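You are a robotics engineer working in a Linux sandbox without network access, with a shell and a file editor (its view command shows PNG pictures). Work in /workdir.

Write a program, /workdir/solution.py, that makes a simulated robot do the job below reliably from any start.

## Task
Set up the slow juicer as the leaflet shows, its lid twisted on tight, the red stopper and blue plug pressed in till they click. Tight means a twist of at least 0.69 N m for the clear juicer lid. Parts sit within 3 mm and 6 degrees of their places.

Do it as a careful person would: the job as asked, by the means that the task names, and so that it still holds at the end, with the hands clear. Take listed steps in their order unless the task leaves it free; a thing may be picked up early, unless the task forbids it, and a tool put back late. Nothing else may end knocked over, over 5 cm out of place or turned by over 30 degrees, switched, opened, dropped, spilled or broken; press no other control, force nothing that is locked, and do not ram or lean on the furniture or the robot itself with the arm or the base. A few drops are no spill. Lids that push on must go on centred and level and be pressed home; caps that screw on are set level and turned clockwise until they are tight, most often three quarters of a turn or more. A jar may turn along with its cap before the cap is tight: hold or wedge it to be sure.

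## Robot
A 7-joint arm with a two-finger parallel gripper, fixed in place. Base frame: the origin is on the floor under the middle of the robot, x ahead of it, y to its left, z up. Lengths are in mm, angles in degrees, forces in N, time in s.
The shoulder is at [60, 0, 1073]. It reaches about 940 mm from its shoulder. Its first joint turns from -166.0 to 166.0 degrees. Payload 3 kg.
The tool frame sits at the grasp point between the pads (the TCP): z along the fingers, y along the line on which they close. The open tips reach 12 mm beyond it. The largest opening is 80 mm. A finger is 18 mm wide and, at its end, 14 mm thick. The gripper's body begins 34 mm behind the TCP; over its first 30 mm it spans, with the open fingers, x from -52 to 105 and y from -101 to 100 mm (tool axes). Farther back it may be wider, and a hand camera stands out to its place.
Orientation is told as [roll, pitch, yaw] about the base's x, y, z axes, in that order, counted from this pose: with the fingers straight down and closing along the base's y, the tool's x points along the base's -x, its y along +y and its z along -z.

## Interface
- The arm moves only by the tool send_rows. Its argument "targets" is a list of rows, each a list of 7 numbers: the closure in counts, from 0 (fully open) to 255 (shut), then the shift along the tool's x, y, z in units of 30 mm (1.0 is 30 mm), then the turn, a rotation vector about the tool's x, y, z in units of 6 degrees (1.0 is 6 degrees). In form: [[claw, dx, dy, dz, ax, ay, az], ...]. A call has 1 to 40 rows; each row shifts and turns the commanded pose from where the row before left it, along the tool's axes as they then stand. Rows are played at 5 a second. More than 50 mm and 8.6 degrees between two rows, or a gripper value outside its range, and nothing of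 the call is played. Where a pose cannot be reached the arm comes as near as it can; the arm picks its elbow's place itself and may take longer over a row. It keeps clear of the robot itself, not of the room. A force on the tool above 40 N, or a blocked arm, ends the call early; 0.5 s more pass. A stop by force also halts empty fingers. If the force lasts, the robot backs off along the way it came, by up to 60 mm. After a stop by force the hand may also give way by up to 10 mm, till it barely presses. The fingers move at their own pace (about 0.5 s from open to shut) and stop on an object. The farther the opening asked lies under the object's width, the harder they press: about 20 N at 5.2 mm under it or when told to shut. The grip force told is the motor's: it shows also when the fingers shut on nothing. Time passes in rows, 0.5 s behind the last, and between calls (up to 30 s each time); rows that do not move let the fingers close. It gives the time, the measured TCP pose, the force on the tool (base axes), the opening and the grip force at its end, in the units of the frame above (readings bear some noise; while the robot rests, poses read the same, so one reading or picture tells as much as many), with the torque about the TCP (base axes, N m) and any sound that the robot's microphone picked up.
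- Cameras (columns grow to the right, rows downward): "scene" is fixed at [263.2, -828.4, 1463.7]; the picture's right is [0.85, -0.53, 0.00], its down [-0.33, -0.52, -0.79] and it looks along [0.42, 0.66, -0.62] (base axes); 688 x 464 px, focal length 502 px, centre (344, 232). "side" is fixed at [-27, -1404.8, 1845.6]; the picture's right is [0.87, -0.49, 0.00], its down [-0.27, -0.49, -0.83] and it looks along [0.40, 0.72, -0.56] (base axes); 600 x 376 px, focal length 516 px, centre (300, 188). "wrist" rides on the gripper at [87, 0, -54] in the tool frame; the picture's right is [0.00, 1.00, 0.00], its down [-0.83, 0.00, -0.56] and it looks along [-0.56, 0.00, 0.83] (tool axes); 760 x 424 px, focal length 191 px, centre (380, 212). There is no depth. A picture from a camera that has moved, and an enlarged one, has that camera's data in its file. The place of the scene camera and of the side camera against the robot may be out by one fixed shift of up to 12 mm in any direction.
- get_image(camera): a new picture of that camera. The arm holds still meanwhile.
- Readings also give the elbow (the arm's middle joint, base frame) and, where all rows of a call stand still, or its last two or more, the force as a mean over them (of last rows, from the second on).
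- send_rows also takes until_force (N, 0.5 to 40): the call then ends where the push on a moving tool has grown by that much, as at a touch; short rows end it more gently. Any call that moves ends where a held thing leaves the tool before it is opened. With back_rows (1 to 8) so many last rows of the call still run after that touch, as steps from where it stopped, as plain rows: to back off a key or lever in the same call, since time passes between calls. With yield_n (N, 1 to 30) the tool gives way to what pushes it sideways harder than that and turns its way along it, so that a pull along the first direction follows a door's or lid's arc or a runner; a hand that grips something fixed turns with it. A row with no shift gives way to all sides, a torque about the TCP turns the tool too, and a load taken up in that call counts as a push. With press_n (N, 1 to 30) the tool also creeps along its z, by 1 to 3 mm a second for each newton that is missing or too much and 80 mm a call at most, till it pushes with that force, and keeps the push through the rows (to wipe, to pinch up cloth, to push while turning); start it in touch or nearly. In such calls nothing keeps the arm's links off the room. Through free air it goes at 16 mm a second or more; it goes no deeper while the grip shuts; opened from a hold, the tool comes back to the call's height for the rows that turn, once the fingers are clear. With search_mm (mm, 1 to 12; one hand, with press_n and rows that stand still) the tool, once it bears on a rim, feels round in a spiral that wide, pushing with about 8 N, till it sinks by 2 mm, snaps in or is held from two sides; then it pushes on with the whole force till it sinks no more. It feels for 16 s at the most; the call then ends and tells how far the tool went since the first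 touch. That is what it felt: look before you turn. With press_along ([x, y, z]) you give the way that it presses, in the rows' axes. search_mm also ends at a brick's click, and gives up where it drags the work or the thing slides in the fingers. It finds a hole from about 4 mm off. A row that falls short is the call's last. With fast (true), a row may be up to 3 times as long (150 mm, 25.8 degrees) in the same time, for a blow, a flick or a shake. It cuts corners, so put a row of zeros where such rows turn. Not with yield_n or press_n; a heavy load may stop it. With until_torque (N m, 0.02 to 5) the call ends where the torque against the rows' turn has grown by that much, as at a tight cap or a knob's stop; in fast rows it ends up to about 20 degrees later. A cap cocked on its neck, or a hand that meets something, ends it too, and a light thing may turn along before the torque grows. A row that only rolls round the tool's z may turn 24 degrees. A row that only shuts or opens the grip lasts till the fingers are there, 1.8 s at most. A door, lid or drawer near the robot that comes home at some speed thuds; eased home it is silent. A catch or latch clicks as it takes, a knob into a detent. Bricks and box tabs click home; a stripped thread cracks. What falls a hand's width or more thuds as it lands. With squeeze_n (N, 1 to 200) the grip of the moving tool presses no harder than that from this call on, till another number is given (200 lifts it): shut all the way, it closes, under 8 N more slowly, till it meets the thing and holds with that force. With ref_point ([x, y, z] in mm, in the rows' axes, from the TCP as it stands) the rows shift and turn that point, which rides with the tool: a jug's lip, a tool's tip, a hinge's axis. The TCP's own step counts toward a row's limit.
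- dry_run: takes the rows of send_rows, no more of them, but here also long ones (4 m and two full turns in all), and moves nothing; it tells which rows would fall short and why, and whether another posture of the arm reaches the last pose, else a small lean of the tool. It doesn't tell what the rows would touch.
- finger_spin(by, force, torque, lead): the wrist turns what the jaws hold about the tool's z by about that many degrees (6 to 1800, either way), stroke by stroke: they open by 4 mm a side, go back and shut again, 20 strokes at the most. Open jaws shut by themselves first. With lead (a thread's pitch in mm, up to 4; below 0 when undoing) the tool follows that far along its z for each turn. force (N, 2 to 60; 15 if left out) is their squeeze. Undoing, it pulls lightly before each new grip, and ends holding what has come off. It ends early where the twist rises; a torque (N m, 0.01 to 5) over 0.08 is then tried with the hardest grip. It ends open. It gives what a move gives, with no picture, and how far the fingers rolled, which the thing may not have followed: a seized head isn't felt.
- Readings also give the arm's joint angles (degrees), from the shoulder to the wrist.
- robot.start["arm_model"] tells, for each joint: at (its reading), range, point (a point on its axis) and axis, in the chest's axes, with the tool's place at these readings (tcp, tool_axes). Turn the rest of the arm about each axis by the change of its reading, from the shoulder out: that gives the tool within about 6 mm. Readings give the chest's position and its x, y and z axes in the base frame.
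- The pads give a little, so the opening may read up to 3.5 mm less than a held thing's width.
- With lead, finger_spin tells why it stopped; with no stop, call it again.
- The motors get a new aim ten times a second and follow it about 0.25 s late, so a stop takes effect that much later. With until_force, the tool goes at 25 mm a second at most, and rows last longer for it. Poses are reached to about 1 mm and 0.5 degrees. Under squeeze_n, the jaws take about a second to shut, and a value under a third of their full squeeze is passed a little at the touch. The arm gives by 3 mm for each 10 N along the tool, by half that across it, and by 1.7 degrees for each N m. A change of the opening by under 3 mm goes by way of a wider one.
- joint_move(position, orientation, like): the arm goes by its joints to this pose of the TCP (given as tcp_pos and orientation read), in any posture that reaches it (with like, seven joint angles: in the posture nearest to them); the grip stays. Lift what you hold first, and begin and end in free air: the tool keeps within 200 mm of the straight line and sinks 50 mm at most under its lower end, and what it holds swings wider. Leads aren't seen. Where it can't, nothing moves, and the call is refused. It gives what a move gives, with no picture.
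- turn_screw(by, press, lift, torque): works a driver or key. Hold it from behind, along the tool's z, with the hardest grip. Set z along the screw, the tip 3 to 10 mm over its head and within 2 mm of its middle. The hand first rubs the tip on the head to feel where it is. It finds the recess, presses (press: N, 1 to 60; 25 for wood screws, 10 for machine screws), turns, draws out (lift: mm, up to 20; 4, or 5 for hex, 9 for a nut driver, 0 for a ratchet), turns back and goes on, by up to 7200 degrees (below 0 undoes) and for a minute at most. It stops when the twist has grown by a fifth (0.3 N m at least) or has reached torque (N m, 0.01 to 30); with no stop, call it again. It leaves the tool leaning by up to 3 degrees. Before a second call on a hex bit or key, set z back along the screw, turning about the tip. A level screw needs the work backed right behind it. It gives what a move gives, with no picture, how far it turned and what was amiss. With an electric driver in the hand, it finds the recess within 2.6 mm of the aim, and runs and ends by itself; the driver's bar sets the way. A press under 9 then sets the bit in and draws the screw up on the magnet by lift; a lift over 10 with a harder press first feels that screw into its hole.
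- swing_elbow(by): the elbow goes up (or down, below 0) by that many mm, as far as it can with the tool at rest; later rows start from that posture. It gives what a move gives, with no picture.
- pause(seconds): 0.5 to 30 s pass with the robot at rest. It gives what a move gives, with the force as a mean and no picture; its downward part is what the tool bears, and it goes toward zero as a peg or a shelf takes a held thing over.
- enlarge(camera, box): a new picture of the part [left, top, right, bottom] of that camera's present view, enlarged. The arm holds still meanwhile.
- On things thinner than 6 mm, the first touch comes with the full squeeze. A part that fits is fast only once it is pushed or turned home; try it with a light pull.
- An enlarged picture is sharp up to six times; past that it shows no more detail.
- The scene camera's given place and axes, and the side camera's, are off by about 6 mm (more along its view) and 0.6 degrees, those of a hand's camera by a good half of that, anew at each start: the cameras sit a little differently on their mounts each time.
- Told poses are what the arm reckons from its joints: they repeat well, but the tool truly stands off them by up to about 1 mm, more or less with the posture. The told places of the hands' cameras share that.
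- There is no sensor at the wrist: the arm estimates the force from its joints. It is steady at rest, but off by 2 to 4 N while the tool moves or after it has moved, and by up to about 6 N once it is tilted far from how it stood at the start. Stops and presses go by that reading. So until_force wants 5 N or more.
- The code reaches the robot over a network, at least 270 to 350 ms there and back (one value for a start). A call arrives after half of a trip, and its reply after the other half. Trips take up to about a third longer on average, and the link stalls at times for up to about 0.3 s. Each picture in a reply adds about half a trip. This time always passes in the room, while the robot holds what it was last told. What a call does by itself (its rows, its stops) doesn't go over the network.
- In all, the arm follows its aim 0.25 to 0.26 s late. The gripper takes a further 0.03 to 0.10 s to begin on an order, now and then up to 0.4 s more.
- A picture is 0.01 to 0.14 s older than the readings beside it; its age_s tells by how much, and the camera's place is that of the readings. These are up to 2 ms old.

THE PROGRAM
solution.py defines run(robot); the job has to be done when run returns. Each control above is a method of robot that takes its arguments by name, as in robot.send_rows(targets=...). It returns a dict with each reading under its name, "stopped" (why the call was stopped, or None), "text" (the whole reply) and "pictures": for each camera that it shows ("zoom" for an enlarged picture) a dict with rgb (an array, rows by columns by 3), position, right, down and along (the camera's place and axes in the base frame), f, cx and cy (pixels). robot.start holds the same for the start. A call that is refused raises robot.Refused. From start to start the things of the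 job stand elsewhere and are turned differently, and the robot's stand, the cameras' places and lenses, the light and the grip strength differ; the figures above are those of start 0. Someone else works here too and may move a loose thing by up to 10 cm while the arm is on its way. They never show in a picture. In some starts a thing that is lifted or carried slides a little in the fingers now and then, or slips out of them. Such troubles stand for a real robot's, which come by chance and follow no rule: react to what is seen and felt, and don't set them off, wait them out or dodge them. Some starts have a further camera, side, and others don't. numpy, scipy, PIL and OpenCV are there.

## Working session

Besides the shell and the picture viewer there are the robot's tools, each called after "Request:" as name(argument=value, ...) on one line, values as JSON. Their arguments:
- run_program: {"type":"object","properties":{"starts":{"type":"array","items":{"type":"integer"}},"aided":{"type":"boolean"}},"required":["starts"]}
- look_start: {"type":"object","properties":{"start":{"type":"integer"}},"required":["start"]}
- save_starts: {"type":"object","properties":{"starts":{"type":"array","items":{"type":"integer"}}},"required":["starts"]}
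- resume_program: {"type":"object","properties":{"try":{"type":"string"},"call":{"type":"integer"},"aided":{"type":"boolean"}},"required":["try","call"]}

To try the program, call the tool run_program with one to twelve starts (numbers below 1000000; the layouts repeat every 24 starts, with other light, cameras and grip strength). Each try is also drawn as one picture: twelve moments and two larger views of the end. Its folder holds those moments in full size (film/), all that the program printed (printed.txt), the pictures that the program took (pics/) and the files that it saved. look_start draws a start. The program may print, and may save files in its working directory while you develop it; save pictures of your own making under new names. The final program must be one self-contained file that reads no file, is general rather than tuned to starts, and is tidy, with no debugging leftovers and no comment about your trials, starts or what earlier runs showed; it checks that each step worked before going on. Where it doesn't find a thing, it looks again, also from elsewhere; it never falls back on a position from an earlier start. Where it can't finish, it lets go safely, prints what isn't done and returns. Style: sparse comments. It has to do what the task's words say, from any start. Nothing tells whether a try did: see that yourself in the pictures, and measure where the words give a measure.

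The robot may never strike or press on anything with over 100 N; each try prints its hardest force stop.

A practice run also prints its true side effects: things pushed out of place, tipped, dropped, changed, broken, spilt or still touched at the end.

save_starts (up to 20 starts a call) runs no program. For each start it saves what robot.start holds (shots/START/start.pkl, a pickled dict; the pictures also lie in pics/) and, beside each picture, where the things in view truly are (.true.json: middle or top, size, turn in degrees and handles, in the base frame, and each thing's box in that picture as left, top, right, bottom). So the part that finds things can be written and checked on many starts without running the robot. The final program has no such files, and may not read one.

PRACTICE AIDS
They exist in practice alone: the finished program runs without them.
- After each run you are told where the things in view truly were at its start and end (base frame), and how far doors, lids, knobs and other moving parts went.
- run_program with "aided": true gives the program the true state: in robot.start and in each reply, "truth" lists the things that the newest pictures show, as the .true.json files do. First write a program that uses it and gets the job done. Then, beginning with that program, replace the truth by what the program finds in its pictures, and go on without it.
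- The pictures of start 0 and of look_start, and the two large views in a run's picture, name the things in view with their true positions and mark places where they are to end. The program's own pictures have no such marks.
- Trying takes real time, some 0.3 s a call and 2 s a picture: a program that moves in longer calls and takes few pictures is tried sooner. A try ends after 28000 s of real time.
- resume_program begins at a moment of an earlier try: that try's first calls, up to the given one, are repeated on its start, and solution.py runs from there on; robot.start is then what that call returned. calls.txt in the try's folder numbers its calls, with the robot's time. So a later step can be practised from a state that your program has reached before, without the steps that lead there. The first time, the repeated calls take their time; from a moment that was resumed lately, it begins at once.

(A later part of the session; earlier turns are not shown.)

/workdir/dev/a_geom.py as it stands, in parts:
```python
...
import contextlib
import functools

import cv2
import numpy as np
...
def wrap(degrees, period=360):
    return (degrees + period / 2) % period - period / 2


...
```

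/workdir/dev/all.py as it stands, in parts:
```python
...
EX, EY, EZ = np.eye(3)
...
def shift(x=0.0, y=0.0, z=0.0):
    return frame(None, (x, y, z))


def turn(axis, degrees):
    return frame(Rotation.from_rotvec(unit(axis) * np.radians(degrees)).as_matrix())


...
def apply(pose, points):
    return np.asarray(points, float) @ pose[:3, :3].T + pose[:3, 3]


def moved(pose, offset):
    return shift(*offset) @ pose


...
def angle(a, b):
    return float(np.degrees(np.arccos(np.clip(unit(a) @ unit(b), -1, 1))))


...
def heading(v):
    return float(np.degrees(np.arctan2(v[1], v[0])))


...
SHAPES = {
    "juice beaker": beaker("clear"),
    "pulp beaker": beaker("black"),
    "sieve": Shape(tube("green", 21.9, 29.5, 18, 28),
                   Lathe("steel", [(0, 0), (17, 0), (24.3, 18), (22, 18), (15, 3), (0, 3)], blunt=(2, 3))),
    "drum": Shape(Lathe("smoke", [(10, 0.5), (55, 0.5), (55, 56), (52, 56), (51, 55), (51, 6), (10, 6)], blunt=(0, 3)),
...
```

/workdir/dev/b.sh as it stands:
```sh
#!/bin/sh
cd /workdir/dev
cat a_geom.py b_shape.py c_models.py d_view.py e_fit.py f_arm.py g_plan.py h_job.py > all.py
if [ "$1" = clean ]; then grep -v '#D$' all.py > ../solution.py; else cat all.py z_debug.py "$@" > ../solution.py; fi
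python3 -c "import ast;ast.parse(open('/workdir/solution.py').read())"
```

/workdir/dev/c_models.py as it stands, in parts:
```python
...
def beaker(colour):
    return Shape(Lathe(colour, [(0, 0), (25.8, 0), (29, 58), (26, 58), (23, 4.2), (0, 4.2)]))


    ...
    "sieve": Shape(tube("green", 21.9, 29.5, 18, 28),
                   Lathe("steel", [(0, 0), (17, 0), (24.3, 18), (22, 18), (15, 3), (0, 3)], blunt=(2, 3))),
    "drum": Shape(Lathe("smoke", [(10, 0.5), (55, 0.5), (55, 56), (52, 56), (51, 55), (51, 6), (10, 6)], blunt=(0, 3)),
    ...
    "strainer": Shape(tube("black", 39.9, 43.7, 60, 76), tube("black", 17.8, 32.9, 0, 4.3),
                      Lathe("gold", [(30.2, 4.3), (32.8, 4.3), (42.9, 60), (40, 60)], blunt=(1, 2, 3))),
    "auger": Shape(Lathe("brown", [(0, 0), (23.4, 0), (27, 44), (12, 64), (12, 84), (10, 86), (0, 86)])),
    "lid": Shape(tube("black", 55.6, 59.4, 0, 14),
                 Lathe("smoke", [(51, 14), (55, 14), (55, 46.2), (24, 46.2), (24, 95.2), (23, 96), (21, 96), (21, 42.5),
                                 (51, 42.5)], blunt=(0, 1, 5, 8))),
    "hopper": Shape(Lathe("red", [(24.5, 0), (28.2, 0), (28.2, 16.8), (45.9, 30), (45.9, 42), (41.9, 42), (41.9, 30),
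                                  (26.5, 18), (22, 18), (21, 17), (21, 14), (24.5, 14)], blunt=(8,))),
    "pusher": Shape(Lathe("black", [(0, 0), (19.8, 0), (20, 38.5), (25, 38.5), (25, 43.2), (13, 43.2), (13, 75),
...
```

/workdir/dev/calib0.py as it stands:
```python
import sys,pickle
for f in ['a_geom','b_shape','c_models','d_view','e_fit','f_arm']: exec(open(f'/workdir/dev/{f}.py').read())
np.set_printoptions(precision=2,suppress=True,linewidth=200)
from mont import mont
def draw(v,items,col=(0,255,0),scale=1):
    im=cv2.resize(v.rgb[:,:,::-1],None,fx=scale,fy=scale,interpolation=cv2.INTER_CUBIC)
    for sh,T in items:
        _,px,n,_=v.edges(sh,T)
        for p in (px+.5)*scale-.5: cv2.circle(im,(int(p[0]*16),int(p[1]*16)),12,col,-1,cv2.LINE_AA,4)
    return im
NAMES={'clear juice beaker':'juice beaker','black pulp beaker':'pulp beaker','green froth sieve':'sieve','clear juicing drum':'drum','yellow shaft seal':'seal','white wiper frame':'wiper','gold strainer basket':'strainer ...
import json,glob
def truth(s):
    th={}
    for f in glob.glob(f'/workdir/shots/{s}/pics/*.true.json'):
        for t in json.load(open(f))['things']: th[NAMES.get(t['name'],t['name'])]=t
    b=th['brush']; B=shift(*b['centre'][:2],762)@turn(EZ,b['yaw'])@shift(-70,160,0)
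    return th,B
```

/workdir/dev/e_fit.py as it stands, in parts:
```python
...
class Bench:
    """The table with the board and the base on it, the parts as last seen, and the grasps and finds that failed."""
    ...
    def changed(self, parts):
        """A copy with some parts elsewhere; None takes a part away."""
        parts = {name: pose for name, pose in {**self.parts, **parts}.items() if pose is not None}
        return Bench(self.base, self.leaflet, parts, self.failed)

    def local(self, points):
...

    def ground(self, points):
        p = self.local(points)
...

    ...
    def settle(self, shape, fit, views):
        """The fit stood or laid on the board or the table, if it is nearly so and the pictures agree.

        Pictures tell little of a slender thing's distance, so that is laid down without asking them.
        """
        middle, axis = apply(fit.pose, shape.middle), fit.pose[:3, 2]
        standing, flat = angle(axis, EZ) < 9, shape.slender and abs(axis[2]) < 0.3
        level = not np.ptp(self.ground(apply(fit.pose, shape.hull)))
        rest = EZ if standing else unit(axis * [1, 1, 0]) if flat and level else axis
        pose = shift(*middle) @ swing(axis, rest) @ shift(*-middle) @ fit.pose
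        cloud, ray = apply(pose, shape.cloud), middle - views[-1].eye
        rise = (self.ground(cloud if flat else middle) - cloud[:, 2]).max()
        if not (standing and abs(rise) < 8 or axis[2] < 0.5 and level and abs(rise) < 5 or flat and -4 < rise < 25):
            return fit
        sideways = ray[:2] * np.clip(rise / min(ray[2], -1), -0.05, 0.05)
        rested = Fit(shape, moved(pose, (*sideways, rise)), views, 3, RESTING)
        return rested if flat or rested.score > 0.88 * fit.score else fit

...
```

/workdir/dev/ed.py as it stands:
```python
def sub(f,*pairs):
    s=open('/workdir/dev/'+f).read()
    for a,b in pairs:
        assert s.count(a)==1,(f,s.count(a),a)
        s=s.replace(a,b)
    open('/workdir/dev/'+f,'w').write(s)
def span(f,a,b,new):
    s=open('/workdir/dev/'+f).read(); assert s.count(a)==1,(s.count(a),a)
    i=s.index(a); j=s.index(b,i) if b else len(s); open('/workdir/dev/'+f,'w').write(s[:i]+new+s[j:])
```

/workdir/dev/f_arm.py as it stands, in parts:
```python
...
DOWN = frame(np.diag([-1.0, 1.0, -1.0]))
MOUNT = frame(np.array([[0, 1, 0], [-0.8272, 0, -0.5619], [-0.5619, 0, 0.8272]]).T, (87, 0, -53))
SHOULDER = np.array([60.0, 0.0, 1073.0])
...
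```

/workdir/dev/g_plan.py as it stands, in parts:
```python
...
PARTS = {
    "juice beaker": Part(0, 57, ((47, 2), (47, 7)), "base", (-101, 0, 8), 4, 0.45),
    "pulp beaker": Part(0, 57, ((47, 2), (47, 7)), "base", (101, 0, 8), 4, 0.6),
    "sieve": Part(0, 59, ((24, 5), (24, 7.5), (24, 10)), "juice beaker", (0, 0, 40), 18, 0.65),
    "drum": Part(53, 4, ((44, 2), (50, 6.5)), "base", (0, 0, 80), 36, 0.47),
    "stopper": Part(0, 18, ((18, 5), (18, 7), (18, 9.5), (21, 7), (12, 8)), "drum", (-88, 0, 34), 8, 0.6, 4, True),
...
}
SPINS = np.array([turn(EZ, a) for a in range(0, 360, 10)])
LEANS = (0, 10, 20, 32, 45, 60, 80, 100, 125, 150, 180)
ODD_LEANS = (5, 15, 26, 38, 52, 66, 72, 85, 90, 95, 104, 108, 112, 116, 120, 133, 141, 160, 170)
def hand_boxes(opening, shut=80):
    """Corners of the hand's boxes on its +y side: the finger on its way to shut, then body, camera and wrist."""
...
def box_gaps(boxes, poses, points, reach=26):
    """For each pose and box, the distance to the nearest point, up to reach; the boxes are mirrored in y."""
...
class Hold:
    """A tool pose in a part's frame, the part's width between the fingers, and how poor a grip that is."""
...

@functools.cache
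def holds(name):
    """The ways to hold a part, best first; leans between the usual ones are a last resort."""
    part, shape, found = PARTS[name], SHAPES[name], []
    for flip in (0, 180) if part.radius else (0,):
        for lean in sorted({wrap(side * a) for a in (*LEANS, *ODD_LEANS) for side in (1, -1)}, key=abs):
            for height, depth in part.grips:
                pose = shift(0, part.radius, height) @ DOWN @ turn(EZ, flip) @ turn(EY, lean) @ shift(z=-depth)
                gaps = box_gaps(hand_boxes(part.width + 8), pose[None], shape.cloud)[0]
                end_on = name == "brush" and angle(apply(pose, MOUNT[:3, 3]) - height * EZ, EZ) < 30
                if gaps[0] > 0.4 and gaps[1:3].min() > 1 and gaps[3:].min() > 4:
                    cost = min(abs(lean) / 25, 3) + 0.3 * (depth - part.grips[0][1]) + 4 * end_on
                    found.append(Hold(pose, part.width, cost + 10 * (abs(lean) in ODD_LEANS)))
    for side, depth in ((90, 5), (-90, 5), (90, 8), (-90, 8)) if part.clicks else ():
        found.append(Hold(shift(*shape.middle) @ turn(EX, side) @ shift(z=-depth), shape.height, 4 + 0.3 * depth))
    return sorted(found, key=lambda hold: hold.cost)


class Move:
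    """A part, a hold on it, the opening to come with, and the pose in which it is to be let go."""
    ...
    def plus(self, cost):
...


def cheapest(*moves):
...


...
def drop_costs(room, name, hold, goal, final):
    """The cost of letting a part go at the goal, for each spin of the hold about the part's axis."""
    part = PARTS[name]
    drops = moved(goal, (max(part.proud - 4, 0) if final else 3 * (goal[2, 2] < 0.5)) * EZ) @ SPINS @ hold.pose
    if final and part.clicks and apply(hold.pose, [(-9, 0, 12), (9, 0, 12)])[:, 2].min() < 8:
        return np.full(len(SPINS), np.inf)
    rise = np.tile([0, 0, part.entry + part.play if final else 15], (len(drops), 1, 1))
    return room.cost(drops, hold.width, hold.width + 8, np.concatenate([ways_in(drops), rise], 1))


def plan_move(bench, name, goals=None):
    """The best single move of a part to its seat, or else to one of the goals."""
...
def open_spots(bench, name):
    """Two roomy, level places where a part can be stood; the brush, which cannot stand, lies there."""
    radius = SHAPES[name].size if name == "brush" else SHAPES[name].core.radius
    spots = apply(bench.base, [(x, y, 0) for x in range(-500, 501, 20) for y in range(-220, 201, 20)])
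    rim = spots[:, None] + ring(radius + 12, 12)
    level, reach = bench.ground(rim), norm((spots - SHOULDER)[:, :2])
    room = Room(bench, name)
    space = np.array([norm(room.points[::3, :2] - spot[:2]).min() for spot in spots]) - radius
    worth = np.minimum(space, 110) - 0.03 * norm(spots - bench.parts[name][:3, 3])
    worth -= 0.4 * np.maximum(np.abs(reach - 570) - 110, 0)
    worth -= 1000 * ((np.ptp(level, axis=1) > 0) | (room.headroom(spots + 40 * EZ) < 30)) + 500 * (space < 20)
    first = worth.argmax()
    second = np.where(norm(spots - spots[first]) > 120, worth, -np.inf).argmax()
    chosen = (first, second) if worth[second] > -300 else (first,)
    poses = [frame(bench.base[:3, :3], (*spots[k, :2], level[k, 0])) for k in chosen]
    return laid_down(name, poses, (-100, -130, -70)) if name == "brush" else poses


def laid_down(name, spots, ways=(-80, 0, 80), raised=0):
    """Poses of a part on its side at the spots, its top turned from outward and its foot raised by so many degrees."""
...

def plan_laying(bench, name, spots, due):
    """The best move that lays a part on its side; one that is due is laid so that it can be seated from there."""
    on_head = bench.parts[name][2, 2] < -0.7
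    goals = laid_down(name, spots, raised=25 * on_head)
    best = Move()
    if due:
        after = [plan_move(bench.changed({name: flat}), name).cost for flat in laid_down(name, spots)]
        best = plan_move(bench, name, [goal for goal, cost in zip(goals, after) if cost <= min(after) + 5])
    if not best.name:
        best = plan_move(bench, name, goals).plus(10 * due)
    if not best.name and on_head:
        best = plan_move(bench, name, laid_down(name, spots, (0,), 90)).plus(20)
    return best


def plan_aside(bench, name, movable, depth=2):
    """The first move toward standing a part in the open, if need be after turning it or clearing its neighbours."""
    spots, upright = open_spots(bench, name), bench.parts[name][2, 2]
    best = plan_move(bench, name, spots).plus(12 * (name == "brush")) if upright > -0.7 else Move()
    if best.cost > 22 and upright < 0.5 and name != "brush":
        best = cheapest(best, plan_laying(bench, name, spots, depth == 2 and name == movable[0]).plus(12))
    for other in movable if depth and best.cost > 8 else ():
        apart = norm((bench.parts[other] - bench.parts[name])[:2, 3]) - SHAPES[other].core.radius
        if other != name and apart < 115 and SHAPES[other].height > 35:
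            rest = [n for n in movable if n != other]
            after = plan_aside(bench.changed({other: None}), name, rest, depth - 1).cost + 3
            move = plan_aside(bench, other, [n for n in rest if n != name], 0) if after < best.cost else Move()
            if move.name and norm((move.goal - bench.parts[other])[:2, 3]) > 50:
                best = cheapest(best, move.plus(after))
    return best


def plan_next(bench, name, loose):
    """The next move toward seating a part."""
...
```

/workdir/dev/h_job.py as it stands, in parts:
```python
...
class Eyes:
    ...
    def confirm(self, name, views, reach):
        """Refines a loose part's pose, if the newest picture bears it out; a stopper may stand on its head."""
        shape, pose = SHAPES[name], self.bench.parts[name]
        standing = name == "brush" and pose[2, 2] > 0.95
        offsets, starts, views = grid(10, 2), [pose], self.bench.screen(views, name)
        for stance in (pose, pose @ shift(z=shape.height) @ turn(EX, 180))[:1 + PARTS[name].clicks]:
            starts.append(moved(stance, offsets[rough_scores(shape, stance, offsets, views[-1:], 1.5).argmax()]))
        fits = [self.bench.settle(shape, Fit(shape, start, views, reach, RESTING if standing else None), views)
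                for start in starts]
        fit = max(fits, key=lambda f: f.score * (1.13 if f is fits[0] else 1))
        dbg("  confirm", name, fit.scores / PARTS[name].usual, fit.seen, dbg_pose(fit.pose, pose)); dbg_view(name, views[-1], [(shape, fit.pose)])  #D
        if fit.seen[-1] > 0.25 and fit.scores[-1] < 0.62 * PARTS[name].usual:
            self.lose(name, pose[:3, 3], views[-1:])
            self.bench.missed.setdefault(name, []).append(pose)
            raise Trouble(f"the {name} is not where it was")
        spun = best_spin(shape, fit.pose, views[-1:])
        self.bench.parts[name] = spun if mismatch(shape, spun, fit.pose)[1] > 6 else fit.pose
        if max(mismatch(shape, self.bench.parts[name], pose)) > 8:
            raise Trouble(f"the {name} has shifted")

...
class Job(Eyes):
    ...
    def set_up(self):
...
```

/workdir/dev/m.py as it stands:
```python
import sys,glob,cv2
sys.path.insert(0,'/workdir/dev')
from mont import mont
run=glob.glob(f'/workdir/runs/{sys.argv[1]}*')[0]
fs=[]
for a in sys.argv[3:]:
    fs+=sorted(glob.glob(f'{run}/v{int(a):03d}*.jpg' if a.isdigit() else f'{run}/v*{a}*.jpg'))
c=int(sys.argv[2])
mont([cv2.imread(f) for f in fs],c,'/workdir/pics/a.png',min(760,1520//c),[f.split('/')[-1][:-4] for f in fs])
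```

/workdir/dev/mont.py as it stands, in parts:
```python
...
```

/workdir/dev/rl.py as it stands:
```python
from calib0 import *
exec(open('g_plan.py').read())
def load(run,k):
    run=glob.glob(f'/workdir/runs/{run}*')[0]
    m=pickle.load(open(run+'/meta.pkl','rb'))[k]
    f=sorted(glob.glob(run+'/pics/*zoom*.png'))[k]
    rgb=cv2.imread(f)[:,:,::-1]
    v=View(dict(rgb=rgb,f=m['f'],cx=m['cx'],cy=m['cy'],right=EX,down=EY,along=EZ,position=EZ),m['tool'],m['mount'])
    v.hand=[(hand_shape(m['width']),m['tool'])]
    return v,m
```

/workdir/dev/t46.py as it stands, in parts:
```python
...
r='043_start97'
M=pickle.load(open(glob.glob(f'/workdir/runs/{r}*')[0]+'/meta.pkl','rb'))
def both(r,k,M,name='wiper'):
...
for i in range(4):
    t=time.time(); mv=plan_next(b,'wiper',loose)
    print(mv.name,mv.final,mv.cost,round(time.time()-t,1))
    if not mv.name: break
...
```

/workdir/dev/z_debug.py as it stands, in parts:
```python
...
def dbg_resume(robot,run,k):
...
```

```bash
cd /workdir/dev && cat > t47.py <<'EOF'
from rl import *
import re,sys,time
r='043_start101'
M=pickle.load(open(glob.glob(f'/workdir/runs/{r}*')[0]+'/meta.pkl','rb'))
names=sys.argv[1].split(',') if len(sys.argv)>1 and sys.argv[1]!='all' else list(PARTS)
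for name in names:
    name=name.replace('_',' ')
    m=[m for m in M if m['held']==name][0]
    shape=SHAPES[name]
    for label,rots in (('head',[turn(EX,180)]),('side',[turn(EZ,a)@turn(EY,shape.lying) for a in (0,90,180,270)])):
        out=[]
        for rot in rots:
            b=Bench(m['base'],m['leaflet'],m['parts']); del b.parts[name]
            b.parts[name]=m['parts'][name]
            spot=open_spots(b,'drum' if 0 else name)[0][:3,3] if name!='brush' else open_spots(b,name)[0][:3,3]
            pose=turn(EZ,heading(spot-SHOULDER))@rot@shift(*-shape.middle)
            pose=moved(pose,np.r_[spot[:2],b.ground(spot)]-apply(pose,shape.hull)[:,2].min()*EZ)
            b.parts[name]=pose; seq=[]
            for i in range(5):
                mv=plan_next(b,name,m['loose'])
                if not mv.name: seq.append('X'); break
                seq.append(f"{'' if mv.name==name else mv.name}{angle(mv.goal[:3,2],EZ):.0f}{'!' if mv.final else ''}({mv.cost:.0f})")
                if mv.final: break
                b.parts[mv.name]=mv.goal
                if 60<angle(mv.goal[:3,2],EZ)<125:
                    ax=mv.goal[:3,2]; mid=apply(mv.goal,SHAPES[mv.name].middle); sh=SHAPES[mv.name]
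                    p=turn(EZ,heading(ax))@turn(EY,sh.lying)@shift(*-sh.middle)
                    b.parts[mv.name]=moved(p,np.r_[mid[:2],b.ground(mid)]-apply(p,sh.hull)[:,2].min()*EZ)
            out.append('>'.join(seq))
        print(name,label,out,flush=True)
EOF
(timeout 550 python3 t47.py juice_beaker,sieve,drum,stopper,seal,wiper > /tmp/o1.txt 2>&1 &) ; timeout 550 python3 t47.py strainer,auger,lid,hopper,pusher > /tmp/o2.txt 2>&1; sleep 20; cat /tmp/o1.txt /tmp/o2.txt
```

```text
juice beaker head ['X']
juice beaker side ['0!(12)', '0!(12)', '90(25)>0!(12)', '0!(9)']
strainer head ['X']
strainer side ['X', '0!(6)', 'X', '0!(7)']
auger head ['X']
auger side ['0!(6)', '0!(5)', '0(14)>0!(1)', '0!(5)']
lid head ['X']
lid side ['0!(19)', '0!(4)', '0!(8)', '0!(5)']
hopper head ['X']
hopper side ['X', '0!(4)', 'X', '0!(5)']
pusher head ['X']
pusher side ['0(12)>0!(1)', '0!(5)', '0!(10)', '0!(4)']
```

```bash
sleep 60; cat /tmp/o1.txt; ps aux | grep t47 | head -3
```

```text
juice beaker head ['X']
juice beaker side ['0!(12)', '0!(12)', '90(25)>0!(12)', '0!(9)']
sieve head ['115(39)>90(23)>0!(9)']
sieve side ['90(23)>0!(9)', '90(23)>0!(9)', '0!(11)', '0!(9)']
drum head ['X']
agent    11545  0.0  0.0   7696  3144 ?        S    08:35   0:00 timeout 550 python3 t47.py juice_beaker,sieve,drum,stopper,seal,wiper
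agent    11686  0.0  0.0   4320  2672 ?        S    08:38   0:00 grep t47
```

```bash
pkill -f t47.py; cd /workdir/dev && mkdir -p keep && cp a_geom.py b_shape.py c_models.py d_view.py e_fit.py f_arm.py g_plan.py h_job.py keep/ && cat calib0.py | head -20 && cat > /tmp/e.py <<'EOF'
from ed import *
sub('c_models.py',
('(26, 58), (23, 4.2), (0, 4.2)]))','(26, 58), (23, 4.2), (0, 4.2)]), lying=87)'),
('(15, 3), (0, 3)], blunt=(2, 3))),','(15, 3), (0, 3)], blunt=(2, 3)), lying=55),'),
('(42.9, 60), (40, 60)], blunt=(1, 2, 3))),','(42.9, 60), (40, 60)], blunt=(1, 2, 3)), lying=80),'),
('(12, 84), (10, 86), (0, 86)])),','(12, 84), (10, 86), (0, 86)]), lying=85),'),
('(51, 42.5)], blunt=(0, 1, 5, 8))),','(51, 42.5)], blunt=(0, 1, 5, 8)), lying=122),'),
('(21, 14), (24.5, 14)], blunt=(8,))),','(21, 14), (24.5, 14)], blunt=(8,)), lying=60),'))
sub('g_plan.py',
('''SPINS = np.array(''','''# radius, width and grips at the foot of a part that has fallen over
FOOT_GRIPS = {
    "juice beaker": (0, 53, ((11, 2), (11, 7))), "pulp beaker": (0, 53, ((11, 2), (11, 7))),
    "wiper": (47.2, 5.3, ((4, 4.5), (4, 7.5))), "strainer": (0, 67, ((6, 2), (6, 7))),
    "hopper": (0, 56, ((6, 5), (6, 8))),
}
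SPINS = np.array('''))
span('g_plan.py','@functools.cache','    for side, depth in ((90, 5)','''def holds_at(name, radius, width, grips, least_lean=0):
    """The holds at one place on a part; leans between the usual ones are a last resort."""
    leans = sorted({wrap(side * a) for a in (*LEANS, *ODD_LEANS) for side in (1, -1) if a >= least_lean}, key=abs)
    for flip, lean, (height, depth) in itertools.product((0, 180) if radius else (0,), leans, grips):
        pose = shift(0, radius, height) @ DOWN @ turn(EZ, flip) @ turn(EY, lean) @ shift(z=-depth)
        gaps = box_gaps(hand_boxes(width + 8), pose[None], SHAPES[name].cloud)[0]
        end_on = name == "brush" and angle(apply(pose, MOUNT[:3, 3]) - height * EZ, EZ) < 30
        if gaps[0] > 0.4 and gaps[1:3].min() > 1 and gaps[3:].min() > 4:
            cost = min(abs(lean) / 25, 3) + 0.3 * (depth - grips[0][1]) + 4 * end_on
            yield Hold(pose, width, cost + 10 * (abs(lean) in ODD_LEANS))


@functools.cache
def holds(name):
    """The ways to hold a part, best first."""
    part, shape = PARTS[name], SHAPES[name]
    found = list(holds_at(name, part.radius, part.width, part.grips))
    if name in FOOT_GRIPS:
        found += holds_at(name, *FOOT_GRIPS[name], 100)
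''')
sub('g_plan.py',('''    on_head = bench.parts[name][2, 2] < -0.7
    goals = laid_down(name, spots, raised=25 * on_head)
''','''    shape, on_head = SHAPES[name], bench.parts[name][2, 2] < -0.7
    goals = laid_down(name, spots, raised=on_head * heading((shape.radius, shape.height / 2)) / 2)
'''))
sub('a_geom.py',('import functools\n','import functools\nimport itertools\n'))
sub('h_job.py',('[:1 + PARTS[name].clicks]','[:1 + (name in ("stopper", "plug", "wiper"))]'),
("if the newest picture bears it out; a stopper may stand on its head.","if the newest picture bears it out; some look much alike on their heads."))
EOF
PYTHONPATH=. python3 /tmp/e.py; grep -n "def span" -A8 ed.py; ./b.sh; sed -n '/^def holds_at/,/^class Move/p' g_plan.py
```

```text
import sys,pickle
for f in ['a_geom','b_shape','c_models','d_view','e_fit','f_arm']: exec(open(f'/workdir/dev/{f}.py').read())
np.set_printoptions(precision=2,suppress=True,linewidth=200)
from mont import mont
def draw(v,items,col=(0,255,0),scale=1):
    im=cv2.resize(v.rgb[:,:,::-1],None,fx=scale,fy=scale,interpolation=cv2.INTER_CUBIC)
    for sh,T in items:
        _,px,n,_=v.edges(sh,T)
        for p in (px+.5)*scale-.5: cv2.circle(im,(int(p[0]*16),int(p[1]*16)),12,col,-1,cv2.LINE_AA,4)
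    return im
NAMES={'clear juice beaker':'juice beaker','black pulp beaker':'pulp beaker','green froth sieve':'sieve','clear juicing drum':'drum','yellow shaft seal':'seal','white wiper frame':'wiper','gold strainer basket':'strainer','brown auger':'auger','red hopper':'hopper','black pusher':'pusher','orange cleaning brush':'brush','clear juicer lid':'lid','red spout stopper':'stopper','blue pulp plug':'plug'}
import json,glob
def truth(s):
    th={}
    for f in glob.glob(f'/workdir/shots/{s}/pics/*.true.json'):
        for t in json.load(open(f))['things']: th[NAMES.get(t['name'],t['name'])]=t
    b=th['brush']; B=shift(*b['centre'][:2],762)@turn(EZ,b['yaw'])@shift(-70,160,0)
    return th,B
7:def span(f,a,b,new):
8-    s=open('/workdir/dev/'+f).read(); assert s.count(a)==1,(s.count(a),a)
9-    i=s.index(a); j=s.index(b,i) if b else len(s); open('/workdir/dev/'+f,'w').write(s[:i]+new+s[j:])
def holds_at(name, radius, width, grips, least_lean=0):
    """The holds at one place on a part; leans between the usual ones are a last resort."""
    leans = sorted({wrap(side * a) for a in (*LEANS, *ODD_LEANS) for side in (1, -1) if a >= least_lean}, key=abs)
    for flip, lean, (height, depth) in itertools.product((0, 180) if radius else (0,), leans, grips):
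        pose = shift(0, radius, height) @ DOWN @ turn(EZ, flip) @ turn(EY, lean) @ shift(z=-depth)
        gaps = box_gaps(hand_boxes(width + 8), pose[None], SHAPES[name].cloud)[0]
        end_on = name == "brush" and angle(apply(pose, MOUNT[:3, 3]) - height * EZ, EZ) < 30
        if gaps[0] > 0.4 and gaps[1:3].min() > 1 and gaps[3:].min() > 4:
            cost = min(abs(lean) / 25, 3) + 0.3 * (depth - grips[0][1]) + 4 * end_on
            yield Hold(pose, width, cost + 10 * (abs(lean) in ODD_LEANS))


@functools.cache
def holds(name):
    """The ways to hold a part, best first."""
    part, shape = PARTS[name], SHAPES[name]
    found = list(holds_at(name, part.radius, part.width, part.grips))
    if name in FOOT_GRIPS:
        found += holds_at(name, *FOOT_GRIPS[name], 100)
    for side, depth in ((90, 5), (-90, 5), (90, 8), (-90, 8)) if part.clicks else ():
        found.append(Hold(shift(*shape.middle) @ turn(EX, side) @ shift(z=-depth), shape.height, 4 + 0.3 * depth))
    return sorted(found, key=lambda hold: hold.cost)


class Move:
```

```bash
cd /workdir/dev && cat > /tmp/e.py <<'EOF'
from ed import *
sub('g_plan.py',('3 * (goal[2, 2] < 0.5)','3 * (goal[2, 2] < 0.7)'),('upright < 0.5 and name','upright < 0.7 and name'))
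sub('e_fit.py',('or axis[2] < 0.5 and level','or axis[2] < 0.7 and level'))
sub('t47.py',('if 60<angle(mv.goal[:3,2],EZ)<125:','if 50<angle(mv.goal[:3,2],EZ)<150:'),
('t=time.time()\n','t=time.time()\n') if 0 else ("b.parts[name]=pose; seq=[]","b.parts[name]=pose; seq=[]; t0=time.time()"),
("out.append('>'.join(seq))","out.append('>'.join(seq)+f' {time.time()-t0:.0f}s')"))
EOF
PYTHONPATH=. python3 /tmp/e.py; (timeout 560 python3 t47.py wiper,sieve,stopper,plug,juice_beaker > /tmp/o1.txt 2>&1 &) ; timeout 560 python3 t47.py strainer,hopper,lid,auger,seal > /tmp/o2.txt 2>&1; sleep 10; cat /tmp/o1.txt /tmp/o2.txt
```

```text
wiper head ['106(23)>0!(8) 10s']
wiper side ['X 7s', '0!(6) 1s', 'X 6s', '0!(7) 1s']
sieve head ['145(52)>0!(9) 18s']
sieve side ['0!(9) 2s', '0!(5) 2s', '0!(6) 1s', '0!(5) 1s']
stopper head ['117(34)>0!(10) 98s']
stopper side ['0!(10) 50s', '0!(13) 45s', '90(23)>0!(10) 77s', '90(23)>0!(10) 91s']
plug head ['112(35)>0!(7) 57s']
strainer head ['101(23)>0!(5) 9s']
strainer side ['80(25)>0!(5) 8s', '0!(5) 1s', '80(24)>0!(6) 8s', '0!(6) 2s']
hopper head ['72(39)>0!(3) 16s']
hopper side ['0!(3) 1s', '0!(3) 1s', '0!(6) 1s', '0!(3) 5s']
lid head ['X 3s']
lid side ['X 2s', '0!(12) 1s', 'X 3s', '0!(24) 4s']
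auger head ['X 6s']
auger side ['0!(5) 1s', '0!(4) 0s', '0!(12) 1s', '0!(5) 1s']
seal head ['X 47s']
```

```bash
cd /workdir/dev && cat > /tmp/e.py <<'EOF'
from ed import *
span('g_plan.py','    for side, depth in ((90, 5)','    return sorted(found','''    for side, depth in itertools.product((90, -90), END_GRIPS.get(name, ())):
        pose = shift(*shape.middle) @ turn(EX, side) @ shift(z=-depth)
        found.append(Hold(pose, shape.height, 4 + 0.3 * min(depth, 8)))
''')
sub('g_plan.py',('SPINS = np.array(','''# distances from the axis at which a lying part is held by its two ends
END_GRIPS = {"stopper": (5, 8), "plug": (5, 8), "wiper": (48,)}
SPINS = np.array('''))
EOF
PYTHONPATH=. python3 /tmp/e.py; cat /tmp/o1.txt /tmp/o2.txt | tail -8; pkill -f t47.py; timeout 300 python3 t47.py wiper; awk '$0 ~ /58[0-9]\.[0-9]|60[0-9]\.[0-9]/' ../runs/043_start97/calls.txt | cut -c1-150 | head -20; cat x3.py | head -30
```

```text
strainer side ['80(25)>0!(5) 8s', '0!(5) 1s', '80(24)>0!(6) 8s', '0!(6) 2s']
hopper head ['72(39)>0!(3) 16s']
hopper side ['0!(3) 1s', '0!(3) 1s', '0!(6) 1s', '0!(3) 5s']
lid head ['X 3s']
lid side ['X 2s', '0!(12) 1s', 'X 3s', '0!(24) 4s']
auger head ['X 6s']
auger side ['0!(5) 1s', '0!(4) 0s', '0!(12) 1s', '0!(5) 1s']
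seal head ['X 47s']
wiper head ['106(23)>0!(8) 11s']
wiper side ['90(25)>0!(8) 10s', '0!(6) 1s', '90(25)>0!(7) 10s', '0!(7) 1s']
239 581.2 s send_rows
240 581.5 s enlarge
241 582.0 s get_image
242 584.6 s send_rows
243 584.9 s enlarge
244 602.2 s send_rows
245 602.5 s enlarge
def run(robot):
    r=robot.send_rows(targets=[[255,0,0,0,0,0,0]]*6)
    a=r['gripper_force']
    r=robot.send_rows(targets=[[255,0,0,0,0,0,0]]*3,squeeze_n=200)
    print('GRIP',a,r['gripper_force'],r['grip_width'])
```

```bash
cd /workdir/dev && cat > x4.py <<'EOF'
def _go(job):
    job.learn_bench=lambda:[]; job.survey_all=job.survey
    real=job.find_all; s=job.survey
    def once():
        job.survey=s; return []
    job.survey=once; job.find_all=lambda v:None
    try:
        job.set_up(); print("set up",job.lid_tight)
    except (Stuck,Trouble) as t: print("stopped",t,job.loose)
def run(robot):
    job=dbg_resume(robot,'043_start97',76)
    _go(job)
EOF
./b.sh x4.py; python3 - <<'EOF'
import pickle
M=pickle.load(open('/workdir/runs/043_start97/meta.pkl','rb'))
print(M[76]['t'],M[76]['loose'],list(M[76]['parts']))
EOF
```

```text
602.2 ['wiper', 'strainer', 'auger', 'lid', 'hopper', 'pusher', 'brush'] ['brush', 'hopper', 'strainer', 'auger', 'plug', 'stopper', 'lid', 'drum', 'pulp beaker', 'pusher', 'juice beaker', 'sieve', 'seal', 'wiper']
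```

Request:
resume_program(try="043_start97", call=244)

```text
start 97: the program ran to its end; ended at 767 s after 53 calls; force stops 0; side effects: juicer wiper on the floor; picture: runs/044_start97/film.png
truly, at the start (base frame, mm): clear juice beaker middle [134.0, 365.0, 787.0], turned -120.0 degrees; black pulp beaker middle [523.0, 165.0, 779.0], turned -134.0 degrees; green froth sieve middle [373.0, 302.0, 776.0], turned 166.0 degrees; clear juicing drum middle [91.0, 863.0, 790.0], turned -64.0 degrees; yellow shaft seal middle [112.0, 474.0, 768.0], turned 102.0 degrees; white wiper frame middle [-144.0, 752.0, 794.0], turned 39.0 degrees; gold strainer basket middle [-4.0, 644.0, 800.0], turned -45.0 degrees; brown auger middle [257.0, 284.0, 805.0], turned 153.0 degrees; red hopper middle [555.0, 299.0, 783.0], turned 172.0 degrees; black pusher middle [395.0, 205.0, 801.0], turned -152.0 degrees; orange cleaning brush middle [197.0, 423.0, 818.0], turned -45.0 degrees; clear juicer lid middle [443.0, 445.0, 810.0], turned -45.0 degrees; red spout stopper middle [383.0, 595.0, 774.0], turned 120.0 degrees; blue pulp plug middle [311.0, 673.0, 774.0], turned -47.0 degrees
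truly, at the end (base frame, mm): clear juice beaker middle [189.0, 657.0, 799.0], turned -53.0 degrees; black pulp beaker middle [332.0, 514.0, 799.0], turned -175.0 degrees; green froth sieve middle [188.0, 658.0, 824.0], turned -124.0 degrees; clear juicing drum middle [259.0, 586.0, 870.0], turned -45.0 degrees; yellow shaft seal middle [260.0, 586.0, 854.0], turned -115.0 degrees; white wiper frame middle [-266.0, 707.0, 50.0], turned 138.0 degrees; gold strainer basket middle [-4.0, 644.0, 800.0], turned -45.0 degrees; brown auger middle [257.0, 284.0, 805.0], turned 153.0 degrees; red hopper middle [555.0, 299.0, 783.0], turned 172.0 degrees; black pusher middle [395.0, 205.0, 801.0], turned -152.0 degrees; orange cleaning brush middle [197.0, 423.0, 818.0], turned -45.0 degrees; clear juicer lid middle [443.0, 445.0, 810.0], turned -45.0 degrees; red spout stopper middle [198.0, 648.0, 888.0], turned 70.0 degrees; blue pulp plug middle [321.0, 525.0, 888.0], turned -107.0 degrees; juicer motor base middle [260.0, 586.0, 820.0], turned -45.0 degrees
stopped the wiper was not found ['wiper', 'strainer', 'auger', 'lid', 'hopper', 'pusher', 'brush']
```

```bash
cd /workdir/dev && python3 s.py 044_start97 -v 0 700 -r | cut -c1-200 | head -70
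```

```text
. 602.2 p [-86.4, 743.1, 1093.6] F [0.9, 1.4, 1.3] w 0.0 21.7 |
. 603.4 p [-86.7, 741.4, 1091.2] F [0.2, 2.0, 0.5] w 0.0 21.8 |
travel err d=[-0.4 -0.4 0.8] tilt=0.0 yaw=0.3 strain 0.81 elbow [19.2 4.4 -2. ] [92.1, 45.0, 17.8, 49.9, -12.5, 86.6, 60.9]
MOVE wiper True 4.62 20.0 23.3 t 603.4
. 611.8 p [-28.9, 804.7, 912.6] F [2.4, 1.2, 1.1] w 23.1 0.0 |
travel err d=[-0.5 -0.4 -0.8] tilt=0.2 yaw=-0.3 strain 0.25 elbow [ 54.7 9.1 -14.4] [80.3, 55.6, 29.4, 66.1, -47.2, 54.5, -113.1]
confirm wiper [1.1] [1.] d=[-1.1 -1.5 65. ] tilt=179.6 yaw=-0.1
view v000_wiper # 1
TROUBLE the wiper has shifted t 611.8
. 614.9 p [-35.6, 795.4, 944.5] F [2.2, 1.4, -0.2] w 23.1 0.2 |
. 621.6 p [-87.5, 740.6, 1092.0] F [0.9, 0.7, 0.1] w 23.1 0.0 |
travel err d=[ 0.7 0.7 -0. ] tilt=0.1 yaw=0.2 strain 0.79 elbow [16.4 3.7 -1.3] [93.5, 44.7, 15.2, 49.8, -10.7, 86.6, 60.3]
MOVE wiper False 25.12 150.0 23.3 t 621.6
. 634.0 p [-63.6, 793.5, 912.4] F [-1.2, 0.3, -0.1] w 23.1 0.2 |
travel err d=[ 0.4 -0.3 -0.7] tilt=0.2 yaw=-0.1 strain 0.0 elbow [ 90. 6.1 -23. ] [69.0, 54.8, 37.5, 77.9, -9.1, 35.3, -48.8]
confirm wiper [1.1] [1.] d=[0.1 0.9 1.1] tilt=0.1 yaw=0.3
view v001_wiper # 3
. 637.7 p [-64.5, 792.7, 864.3] F [-1.2, 0.3, 0.3] w 23.1 0.1 |
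confirm wiper [1.1 1.2] [1. 1.] d=[-0. -0. 0.2] tilt=0.1 yaw=0.0
view v002_wiper # 4
. 639.8 p [-67.9, 795.7, 856.9] F [-1.7, -2.2, -0.2] w 23.1 0.1 |
. 642.2 p [-82.5, 806.4, 825.5] F [-1.7, 0.5, -0.8] w 23.1 0.1 |
grasp err d=[0. 0. 0.3] tilt=0.3 yaw=-0.1
. 643.4 p [-82.2, 806.5, 825.5] F [-1.8, 1.2, -0.9] w 5.3 28.2 | 
. 644.9 p [-82.4, 806.1, 860.3] F [-0.9, -0.7, -1.2] w 5.3 28.3 |
. 648.9 p [-254.3, 726.8, 817.2] F [2.0, 0.6, 1.1] w 5.3 28.4 |
travel err d=[ 0. 0.2 -0.2] tilt=0.3 yaw=-0.1 strain 0.34 elbow [ 0.2 -0. -0.1] [120.7, 61.7, 0.1, 65.5, -57.2, 55.4, -42.3]
in hand 0.49 0.67 [1.] tool [ 0.5 0.6 -2.7] d=[ 0.7 1.7 -2.1] tilt=2.2 yaw=1.7 SLID
. 652.6 p [-254.4, 728.6, 800.9] F [1.6, -0.7, 7.0] w 5.3 28.6 |
. 653.8 p [-254.6, 728.5, 798.7] F [1.1, 0.8, 2.7] w 13.2 0.0 | 
. 655.4 p [-278.3, 706.8, 830.0] F [2.6, 0.9, 1.4] w 13.5 0.6 |
. 662.3 p [-95.1, 732.5, 1091.7] F [1.7, 1.4, -0.2] w 13.2 0.1 | heard: thud, thud
travel err d=[-0.5 -0.6 0.3] tilt=0.3 yaw=-0.0 strain 0.69 elbow [-1.2 -0.1 0.2] [102.5, 41.0, -1.1, 55.1, 1.0, 83.8, 56.6]
. 664.1 p [-59.1, 744.1, 1091.8] F [1.5, 1.1, 0.8] w 13.2 0.1 |
travel err d=[-0.3 0.1 0.2] tilt=0.1 yaw=-0.2 strain 0.76 elbow [-1.3 -0.5 0.3] [99.8, 43.0, -1.4, 51.6, 0.8, 85.3, 53.6]
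locate wiper [0.02, None, 0.05] d=[-583.6 -103.7 33.3] tilt=86.0 yaw=-18.1
view v003_review # 6
MOVE wiper False 28.52 90.0 80 t 664.1
. 682.7 p [-204.6, 756.3, 923.6] F [-3.2, 0.1, -1.8] w 79.9 0.2 |
travel err d=[-0.5 -0.8 -0. ] tilt=0.2 yaw=0.2 strain 0.3 elbow [54.4 14.8 -6.2] [89.6, 47.0, 23.0, 83.5, 14.2, 27.4, -26.4]
confirm wiper [0.1] [1.] d=[-4. 1.4 51. ] tilt=174.8 yaw=1.9
view v004_wiper # 8
TROUBLE the wiper is not where it was t 682.7
. 685.6 p [-188.8, 745.7, 952.8] F [-2.7, 0.1, -2.5] w 79.9 0.0 |
. 689.7 p [-96.0, 731.7, 1092.3] F [-0.1, 1.0, 0.8] w 79.9 0.0 |
travel err d=[ 0.7 -0.5 -0.3] tilt=0.3 yaw=0.2 strain 0.69 elbow [ 1.1 0.7 -0.1] [101.6, 40.6, 0.8, 55.7, -0.6, 83.4, 57.4]
. 691.9 p [-7.6, 713.2, 1091.1] F [2.1, 1.8, -1.4] w 79.9 0.2 |
travel err d=[-0.9 0.1 0.9] tilt=0.3 yaw=-0.1 strain 0.13 elbow [ 0.3 -0.6 -0.1] [95.3, 31.7, 0.2, 70.3, -0.1, 78.2, 50.4]
locate wiper [None, None, None] None
```

View /workdir/runs/044_start97/film.png

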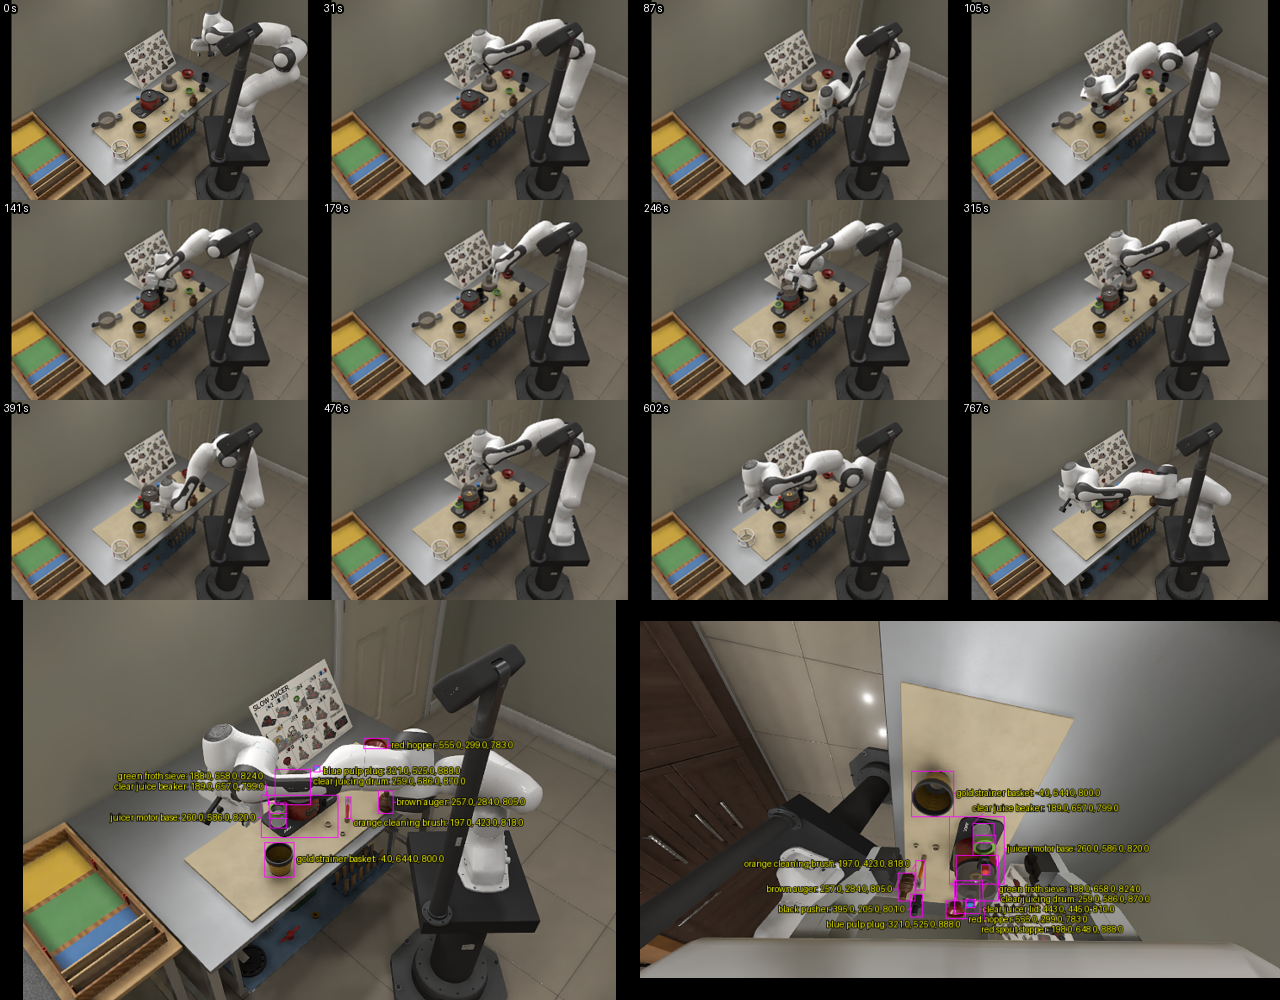

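```bash
cd /workdir/dev && cat > /tmp/e.py <<'EOF'
from ed import *
span('g_plan.py','def plan_laying','def plan_aside','''def plan_laying(bench, name, spots, due):
    """The best move that lays a part on its side; one that is due is laid so that it can be seated from there."""
    shape, on_head, best = SHAPES[name], bench.parts[name][2, 2] < -0.7, Move()
    after = [plan_move(bench.changed({name: flat}), name).cost if due else 0 for flat in laid_down(name, spots)]
    for limit, penalty in ((min(after) + 5, 0), (np.inf, 10))[:1 + due]:
        for raised in (0, 12, 25) if on_head else (0,):
            goals = [goal for goal, cost in zip(laid_down(name, spots, raised=raised), after) if cost <= limit]
            best = cheapest(best, plan_move(bench, name, goals).plus(penalty + raised * shape.radius / 80))
        if best.name:
            return best
    return plan_move(bench, name, laid_down(name, spots, (0,), 180 - shape.lying)).plus(20) if on_head else best


''')
sub('g_plan.py',('''    worth -= 1000 * (''','''    if bench.parts[name][2, 2] < 0.7:
        x, y, _ = bench.local(spots).T
        worth -= 0.6 * (np.maximum(np.abs(x) - 380, 0) + np.maximum(-100 - y, 0))
    worth -= 1000 * ('''),
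('"""Two roomy, level places where a part can be stood; the brush, which cannot stand, lies there."""',
 '"""Two roomy, level places for a part, away from the edge if it may roll; the brush lies there."""'))
EOF
PYTHONPATH=. python3 /tmp/e.py; python3 t46.py | tail -6 | cut -c1-200; ./b.sh x4.py
```

```text
  lean in part 90.00000000000001 pick lean 20.00000000000001 drop lean 20.00000000000001 goal tilt 89.99999999999999 [-273.43   57.84   49.74]
wiper False 27.249890371074724 8.0
  lean in part 90.00000000000001 pick lean 20.00000000000001 drop lean 20.00000000000001 goal tilt 89.99999999999999 [-273.43   57.84   49.74]
wiper False 27.249890371074724 8.3
  lean in part 90.00000000000001 pick lean 20.00000000000001 drop lean 20.00000000000001 goal tilt 89.99999999999999 [-273.43   57.84   49.74]
[(0, 0.0), (0, 0.0), (10, 0.4), (10, 0.4), (10, 0.4), (10, 0.4), (20, 0.8), (20, 0.8), (20, 0.8), (20, 0.8), (0, 0.9), (0, 0.9), (32, 1.3), (32, 1.3), (32, 1.3), (32, 1.3), (10, 1.3), (10, 1.3), (10, 
```

Request:
resume_program(try="043_start97", call=244)

```text
start 97: the program ran to its end; ended at 1251 s after 249 calls; force stops 0; side effects: none; picture: runs/045_start97/film.png
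truly, at the start (base frame, mm): clear juice beaker middle [134.0, 365.0, 787.0], turned -120.0 degrees; black pulp beaker middle [523.0, 165.0, 779.0], turned -134.0 degrees; green froth sieve middle [373.0, 302.0, 776.0], turned 166.0 degrees; clear juicing drum middle [91.0, 863.0, 790.0], turned -64.0 degrees; yellow shaft seal middle [112.0, 474.0, 768.0], turned 102.0 degrees; white wiper frame middle [-144.0, 752.0, 794.0], turned 39.0 degrees; gold strainer basket middle [-4.0, 644.0, 800.0], turned -45.0 degrees; brown auger middle [257.0, 284.0, 805.0], turned 153.0 degrees; red hopper middle [555.0, 299.0, 783.0], turned 172.0 degrees; black pusher middle [395.0, 205.0, 801.0], turned -152.0 degrees; orange cleaning brush middle [197.0, 423.0, 818.0], turned -45.0 degrees; clear juicer lid middle [443.0, 445.0, 810.0], turned -45.0 degrees; red spout stopper middle [383.0, 595.0, 774.0], turned 120.0 degrees; blue pulp plug middle [311.0, 673.0, 774.0], turned -47.0 degrees
truly, at the end (base frame, mm): clear juice beaker middle [189.0, 657.0, 799.0], turned -53.0 degrees; black pulp beaker middle [332.0, 514.0, 799.0], turned -175.0 degrees; green froth sieve middle [188.0, 658.0, 824.0], turned -124.0 degrees; clear juicing drum middle [259.0, 587.0, 870.0], turned -47.0 degrees; yellow shaft seal middle [260.0, 586.0, 854.0], turned -112.0 degrees; white wiper frame middle [259.0, 586.0, 880.0], turned 135.0 degrees; gold strainer basket middle [259.0, 586.0, 886.0], turned 52.0 degrees; brown auger middle [260.0, 586.0, 903.0], turned 82.0 degrees; red hopper middle [260.0, 586.0, 991.0], turned -177.0 degrees; black pusher middle [260.0, 587.0, 989.0], turned -74.0 degrees; orange cleaning brush middle [270.0, 500.0, 826.0], turned -85.0 degrees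; clear juicer lid middle [260.0, 586.0, 936.0], turned -129.0 degrees; red spout stopper middle [199.0, 650.0, 888.0], turned 68.0 degrees; blue pulp plug middle [319.0, 523.0, 888.0], turned -109.0 degrees; juicer motor base middle [260.0, 586.0, 820.0], turned -45.0 degrees; beige prep board middle [218.0, 543.0, 767.0], turned -45.0 degrees
set up True
```

```bash
cd /workdir/dev && python3 s.py 045_start97 -v 0 900 | grep -v "travel err" | cut -c1-200 | head -70; python3 m.py 045_start97 3 wiper
```

```text
MOVE wiper True 4.62 20.0 23.3 t 603.4
confirm wiper [1.1] [1.] d=[-1.1 -1.4 65. ] tilt=179.6 yaw=-0.1
view v000_wiper # 1
TROUBLE the wiper has shifted t 611.7
MOVE wiper False 30.22 150.0 23.3 t 621.5
confirm wiper [1.1] [1.] d=[-0.5 0.5 0.8] tilt=0.2 yaw=-1.2
view v001_wiper # 3
confirm wiper [1.1 1.2] [1. 1.] d=[0. 0.2 0.3] tilt=0.1 yaw=0.1
view v002_wiper # 4
grasp err d=[ 0.4 0.3 -0.6] tilt=0.1 yaw=0.1
in hand 0.72 0.72 [1.] tool [ 1.9 -0.2 0.7] d=[-0.9 1. 1.6] tilt=2.6 yaw=-1.6
locate wiper [0.23, 0.15, 0.53] d=[-328.5 20.6 49.8] tilt=89.7 yaw=145.6
view v003_review # 6
MOVE wiper False 27.2 90.0 80 t 664.6
confirm wiper [1.1] [1.] d=[-0.5 -0. -1. ] tilt=0.3 yaw=0.9
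view v004_wiper # 8
confirm wiper [1.1 1.1] [1. 1.] d=[-0. 0. 0.1] tilt=0.1 yaw=-0.2
view v005_wiper # 9
grasp err d=[-0.5 -0.5 0.4] tilt=0.3 yaw=-0.1
in hand 0.61 0.61 [1.] tool [-0.2 0.3 0.1] d=[ 0.2 -0. -0.3] tilt=0.3 yaw=0.5
MOVE wiper False 27.24 90.0 80 t 716.2
confirm wiper [1.] [1.] d=[-6.9 -6. 0.2] tilt=0.1 yaw=7.4
view v006_wiper # 12
TROUBLE the wiper has shifted t 732.0
MOVE wiper False 27.44 90.0 80 t 742.2
confirm wiper [1.1] [1.] d=[0.6 0.5 0.1] tilt=0.1 yaw=1.8
view v007_wiper # 14
confirm wiper [1.1 1.1] [1. 1.] d=[0.3 0.1 0.1] tilt=0.0 yaw=0.4
view v008_wiper # 15
grasp err d=[-0.4 0.2 0.7] tilt=0.2 yaw=0.3
in hand 0.62 0.62 [1.] tool [-0.2 0. 0.4] d=[ 0.2 -0.4 -0. ] tilt=0.1 yaw=-2.0
locate wiper [0.2, 0.09, 0.14] d=[-273.3 57. 49.8] tilt=90.1 yaw=-56.3
view v009_review # 17
MOVE wiper False 27.29 90.0 80 t 786.5
confirm wiper [0.4] [1.] d=[11.9 7.5 -0.5] tilt=5.0 yaw=3.6
view v010_wiper # 19
TROUBLE the wiper is not where it was t 809.3
locate wiper [None, 0.07, 0.08] d=[-289.2 33.4 17. ] tilt=21.1 yaw=33.1
leaflet 0.62 d=[274.9 180.8 -12. ] tilt=0.0 yaw=4.1
locate wiper [None, 0.1, 0.38] d=[-304.8 -3.8 49.9] tilt=90.0 yaw=123.6
locate wiper [None, None, 0.6] d=[-254.8 29.3 50.1] tilt=90.2 yaw=-55.9
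MOVE wiper False 28.78 38.0 23.3 t 894.9
```

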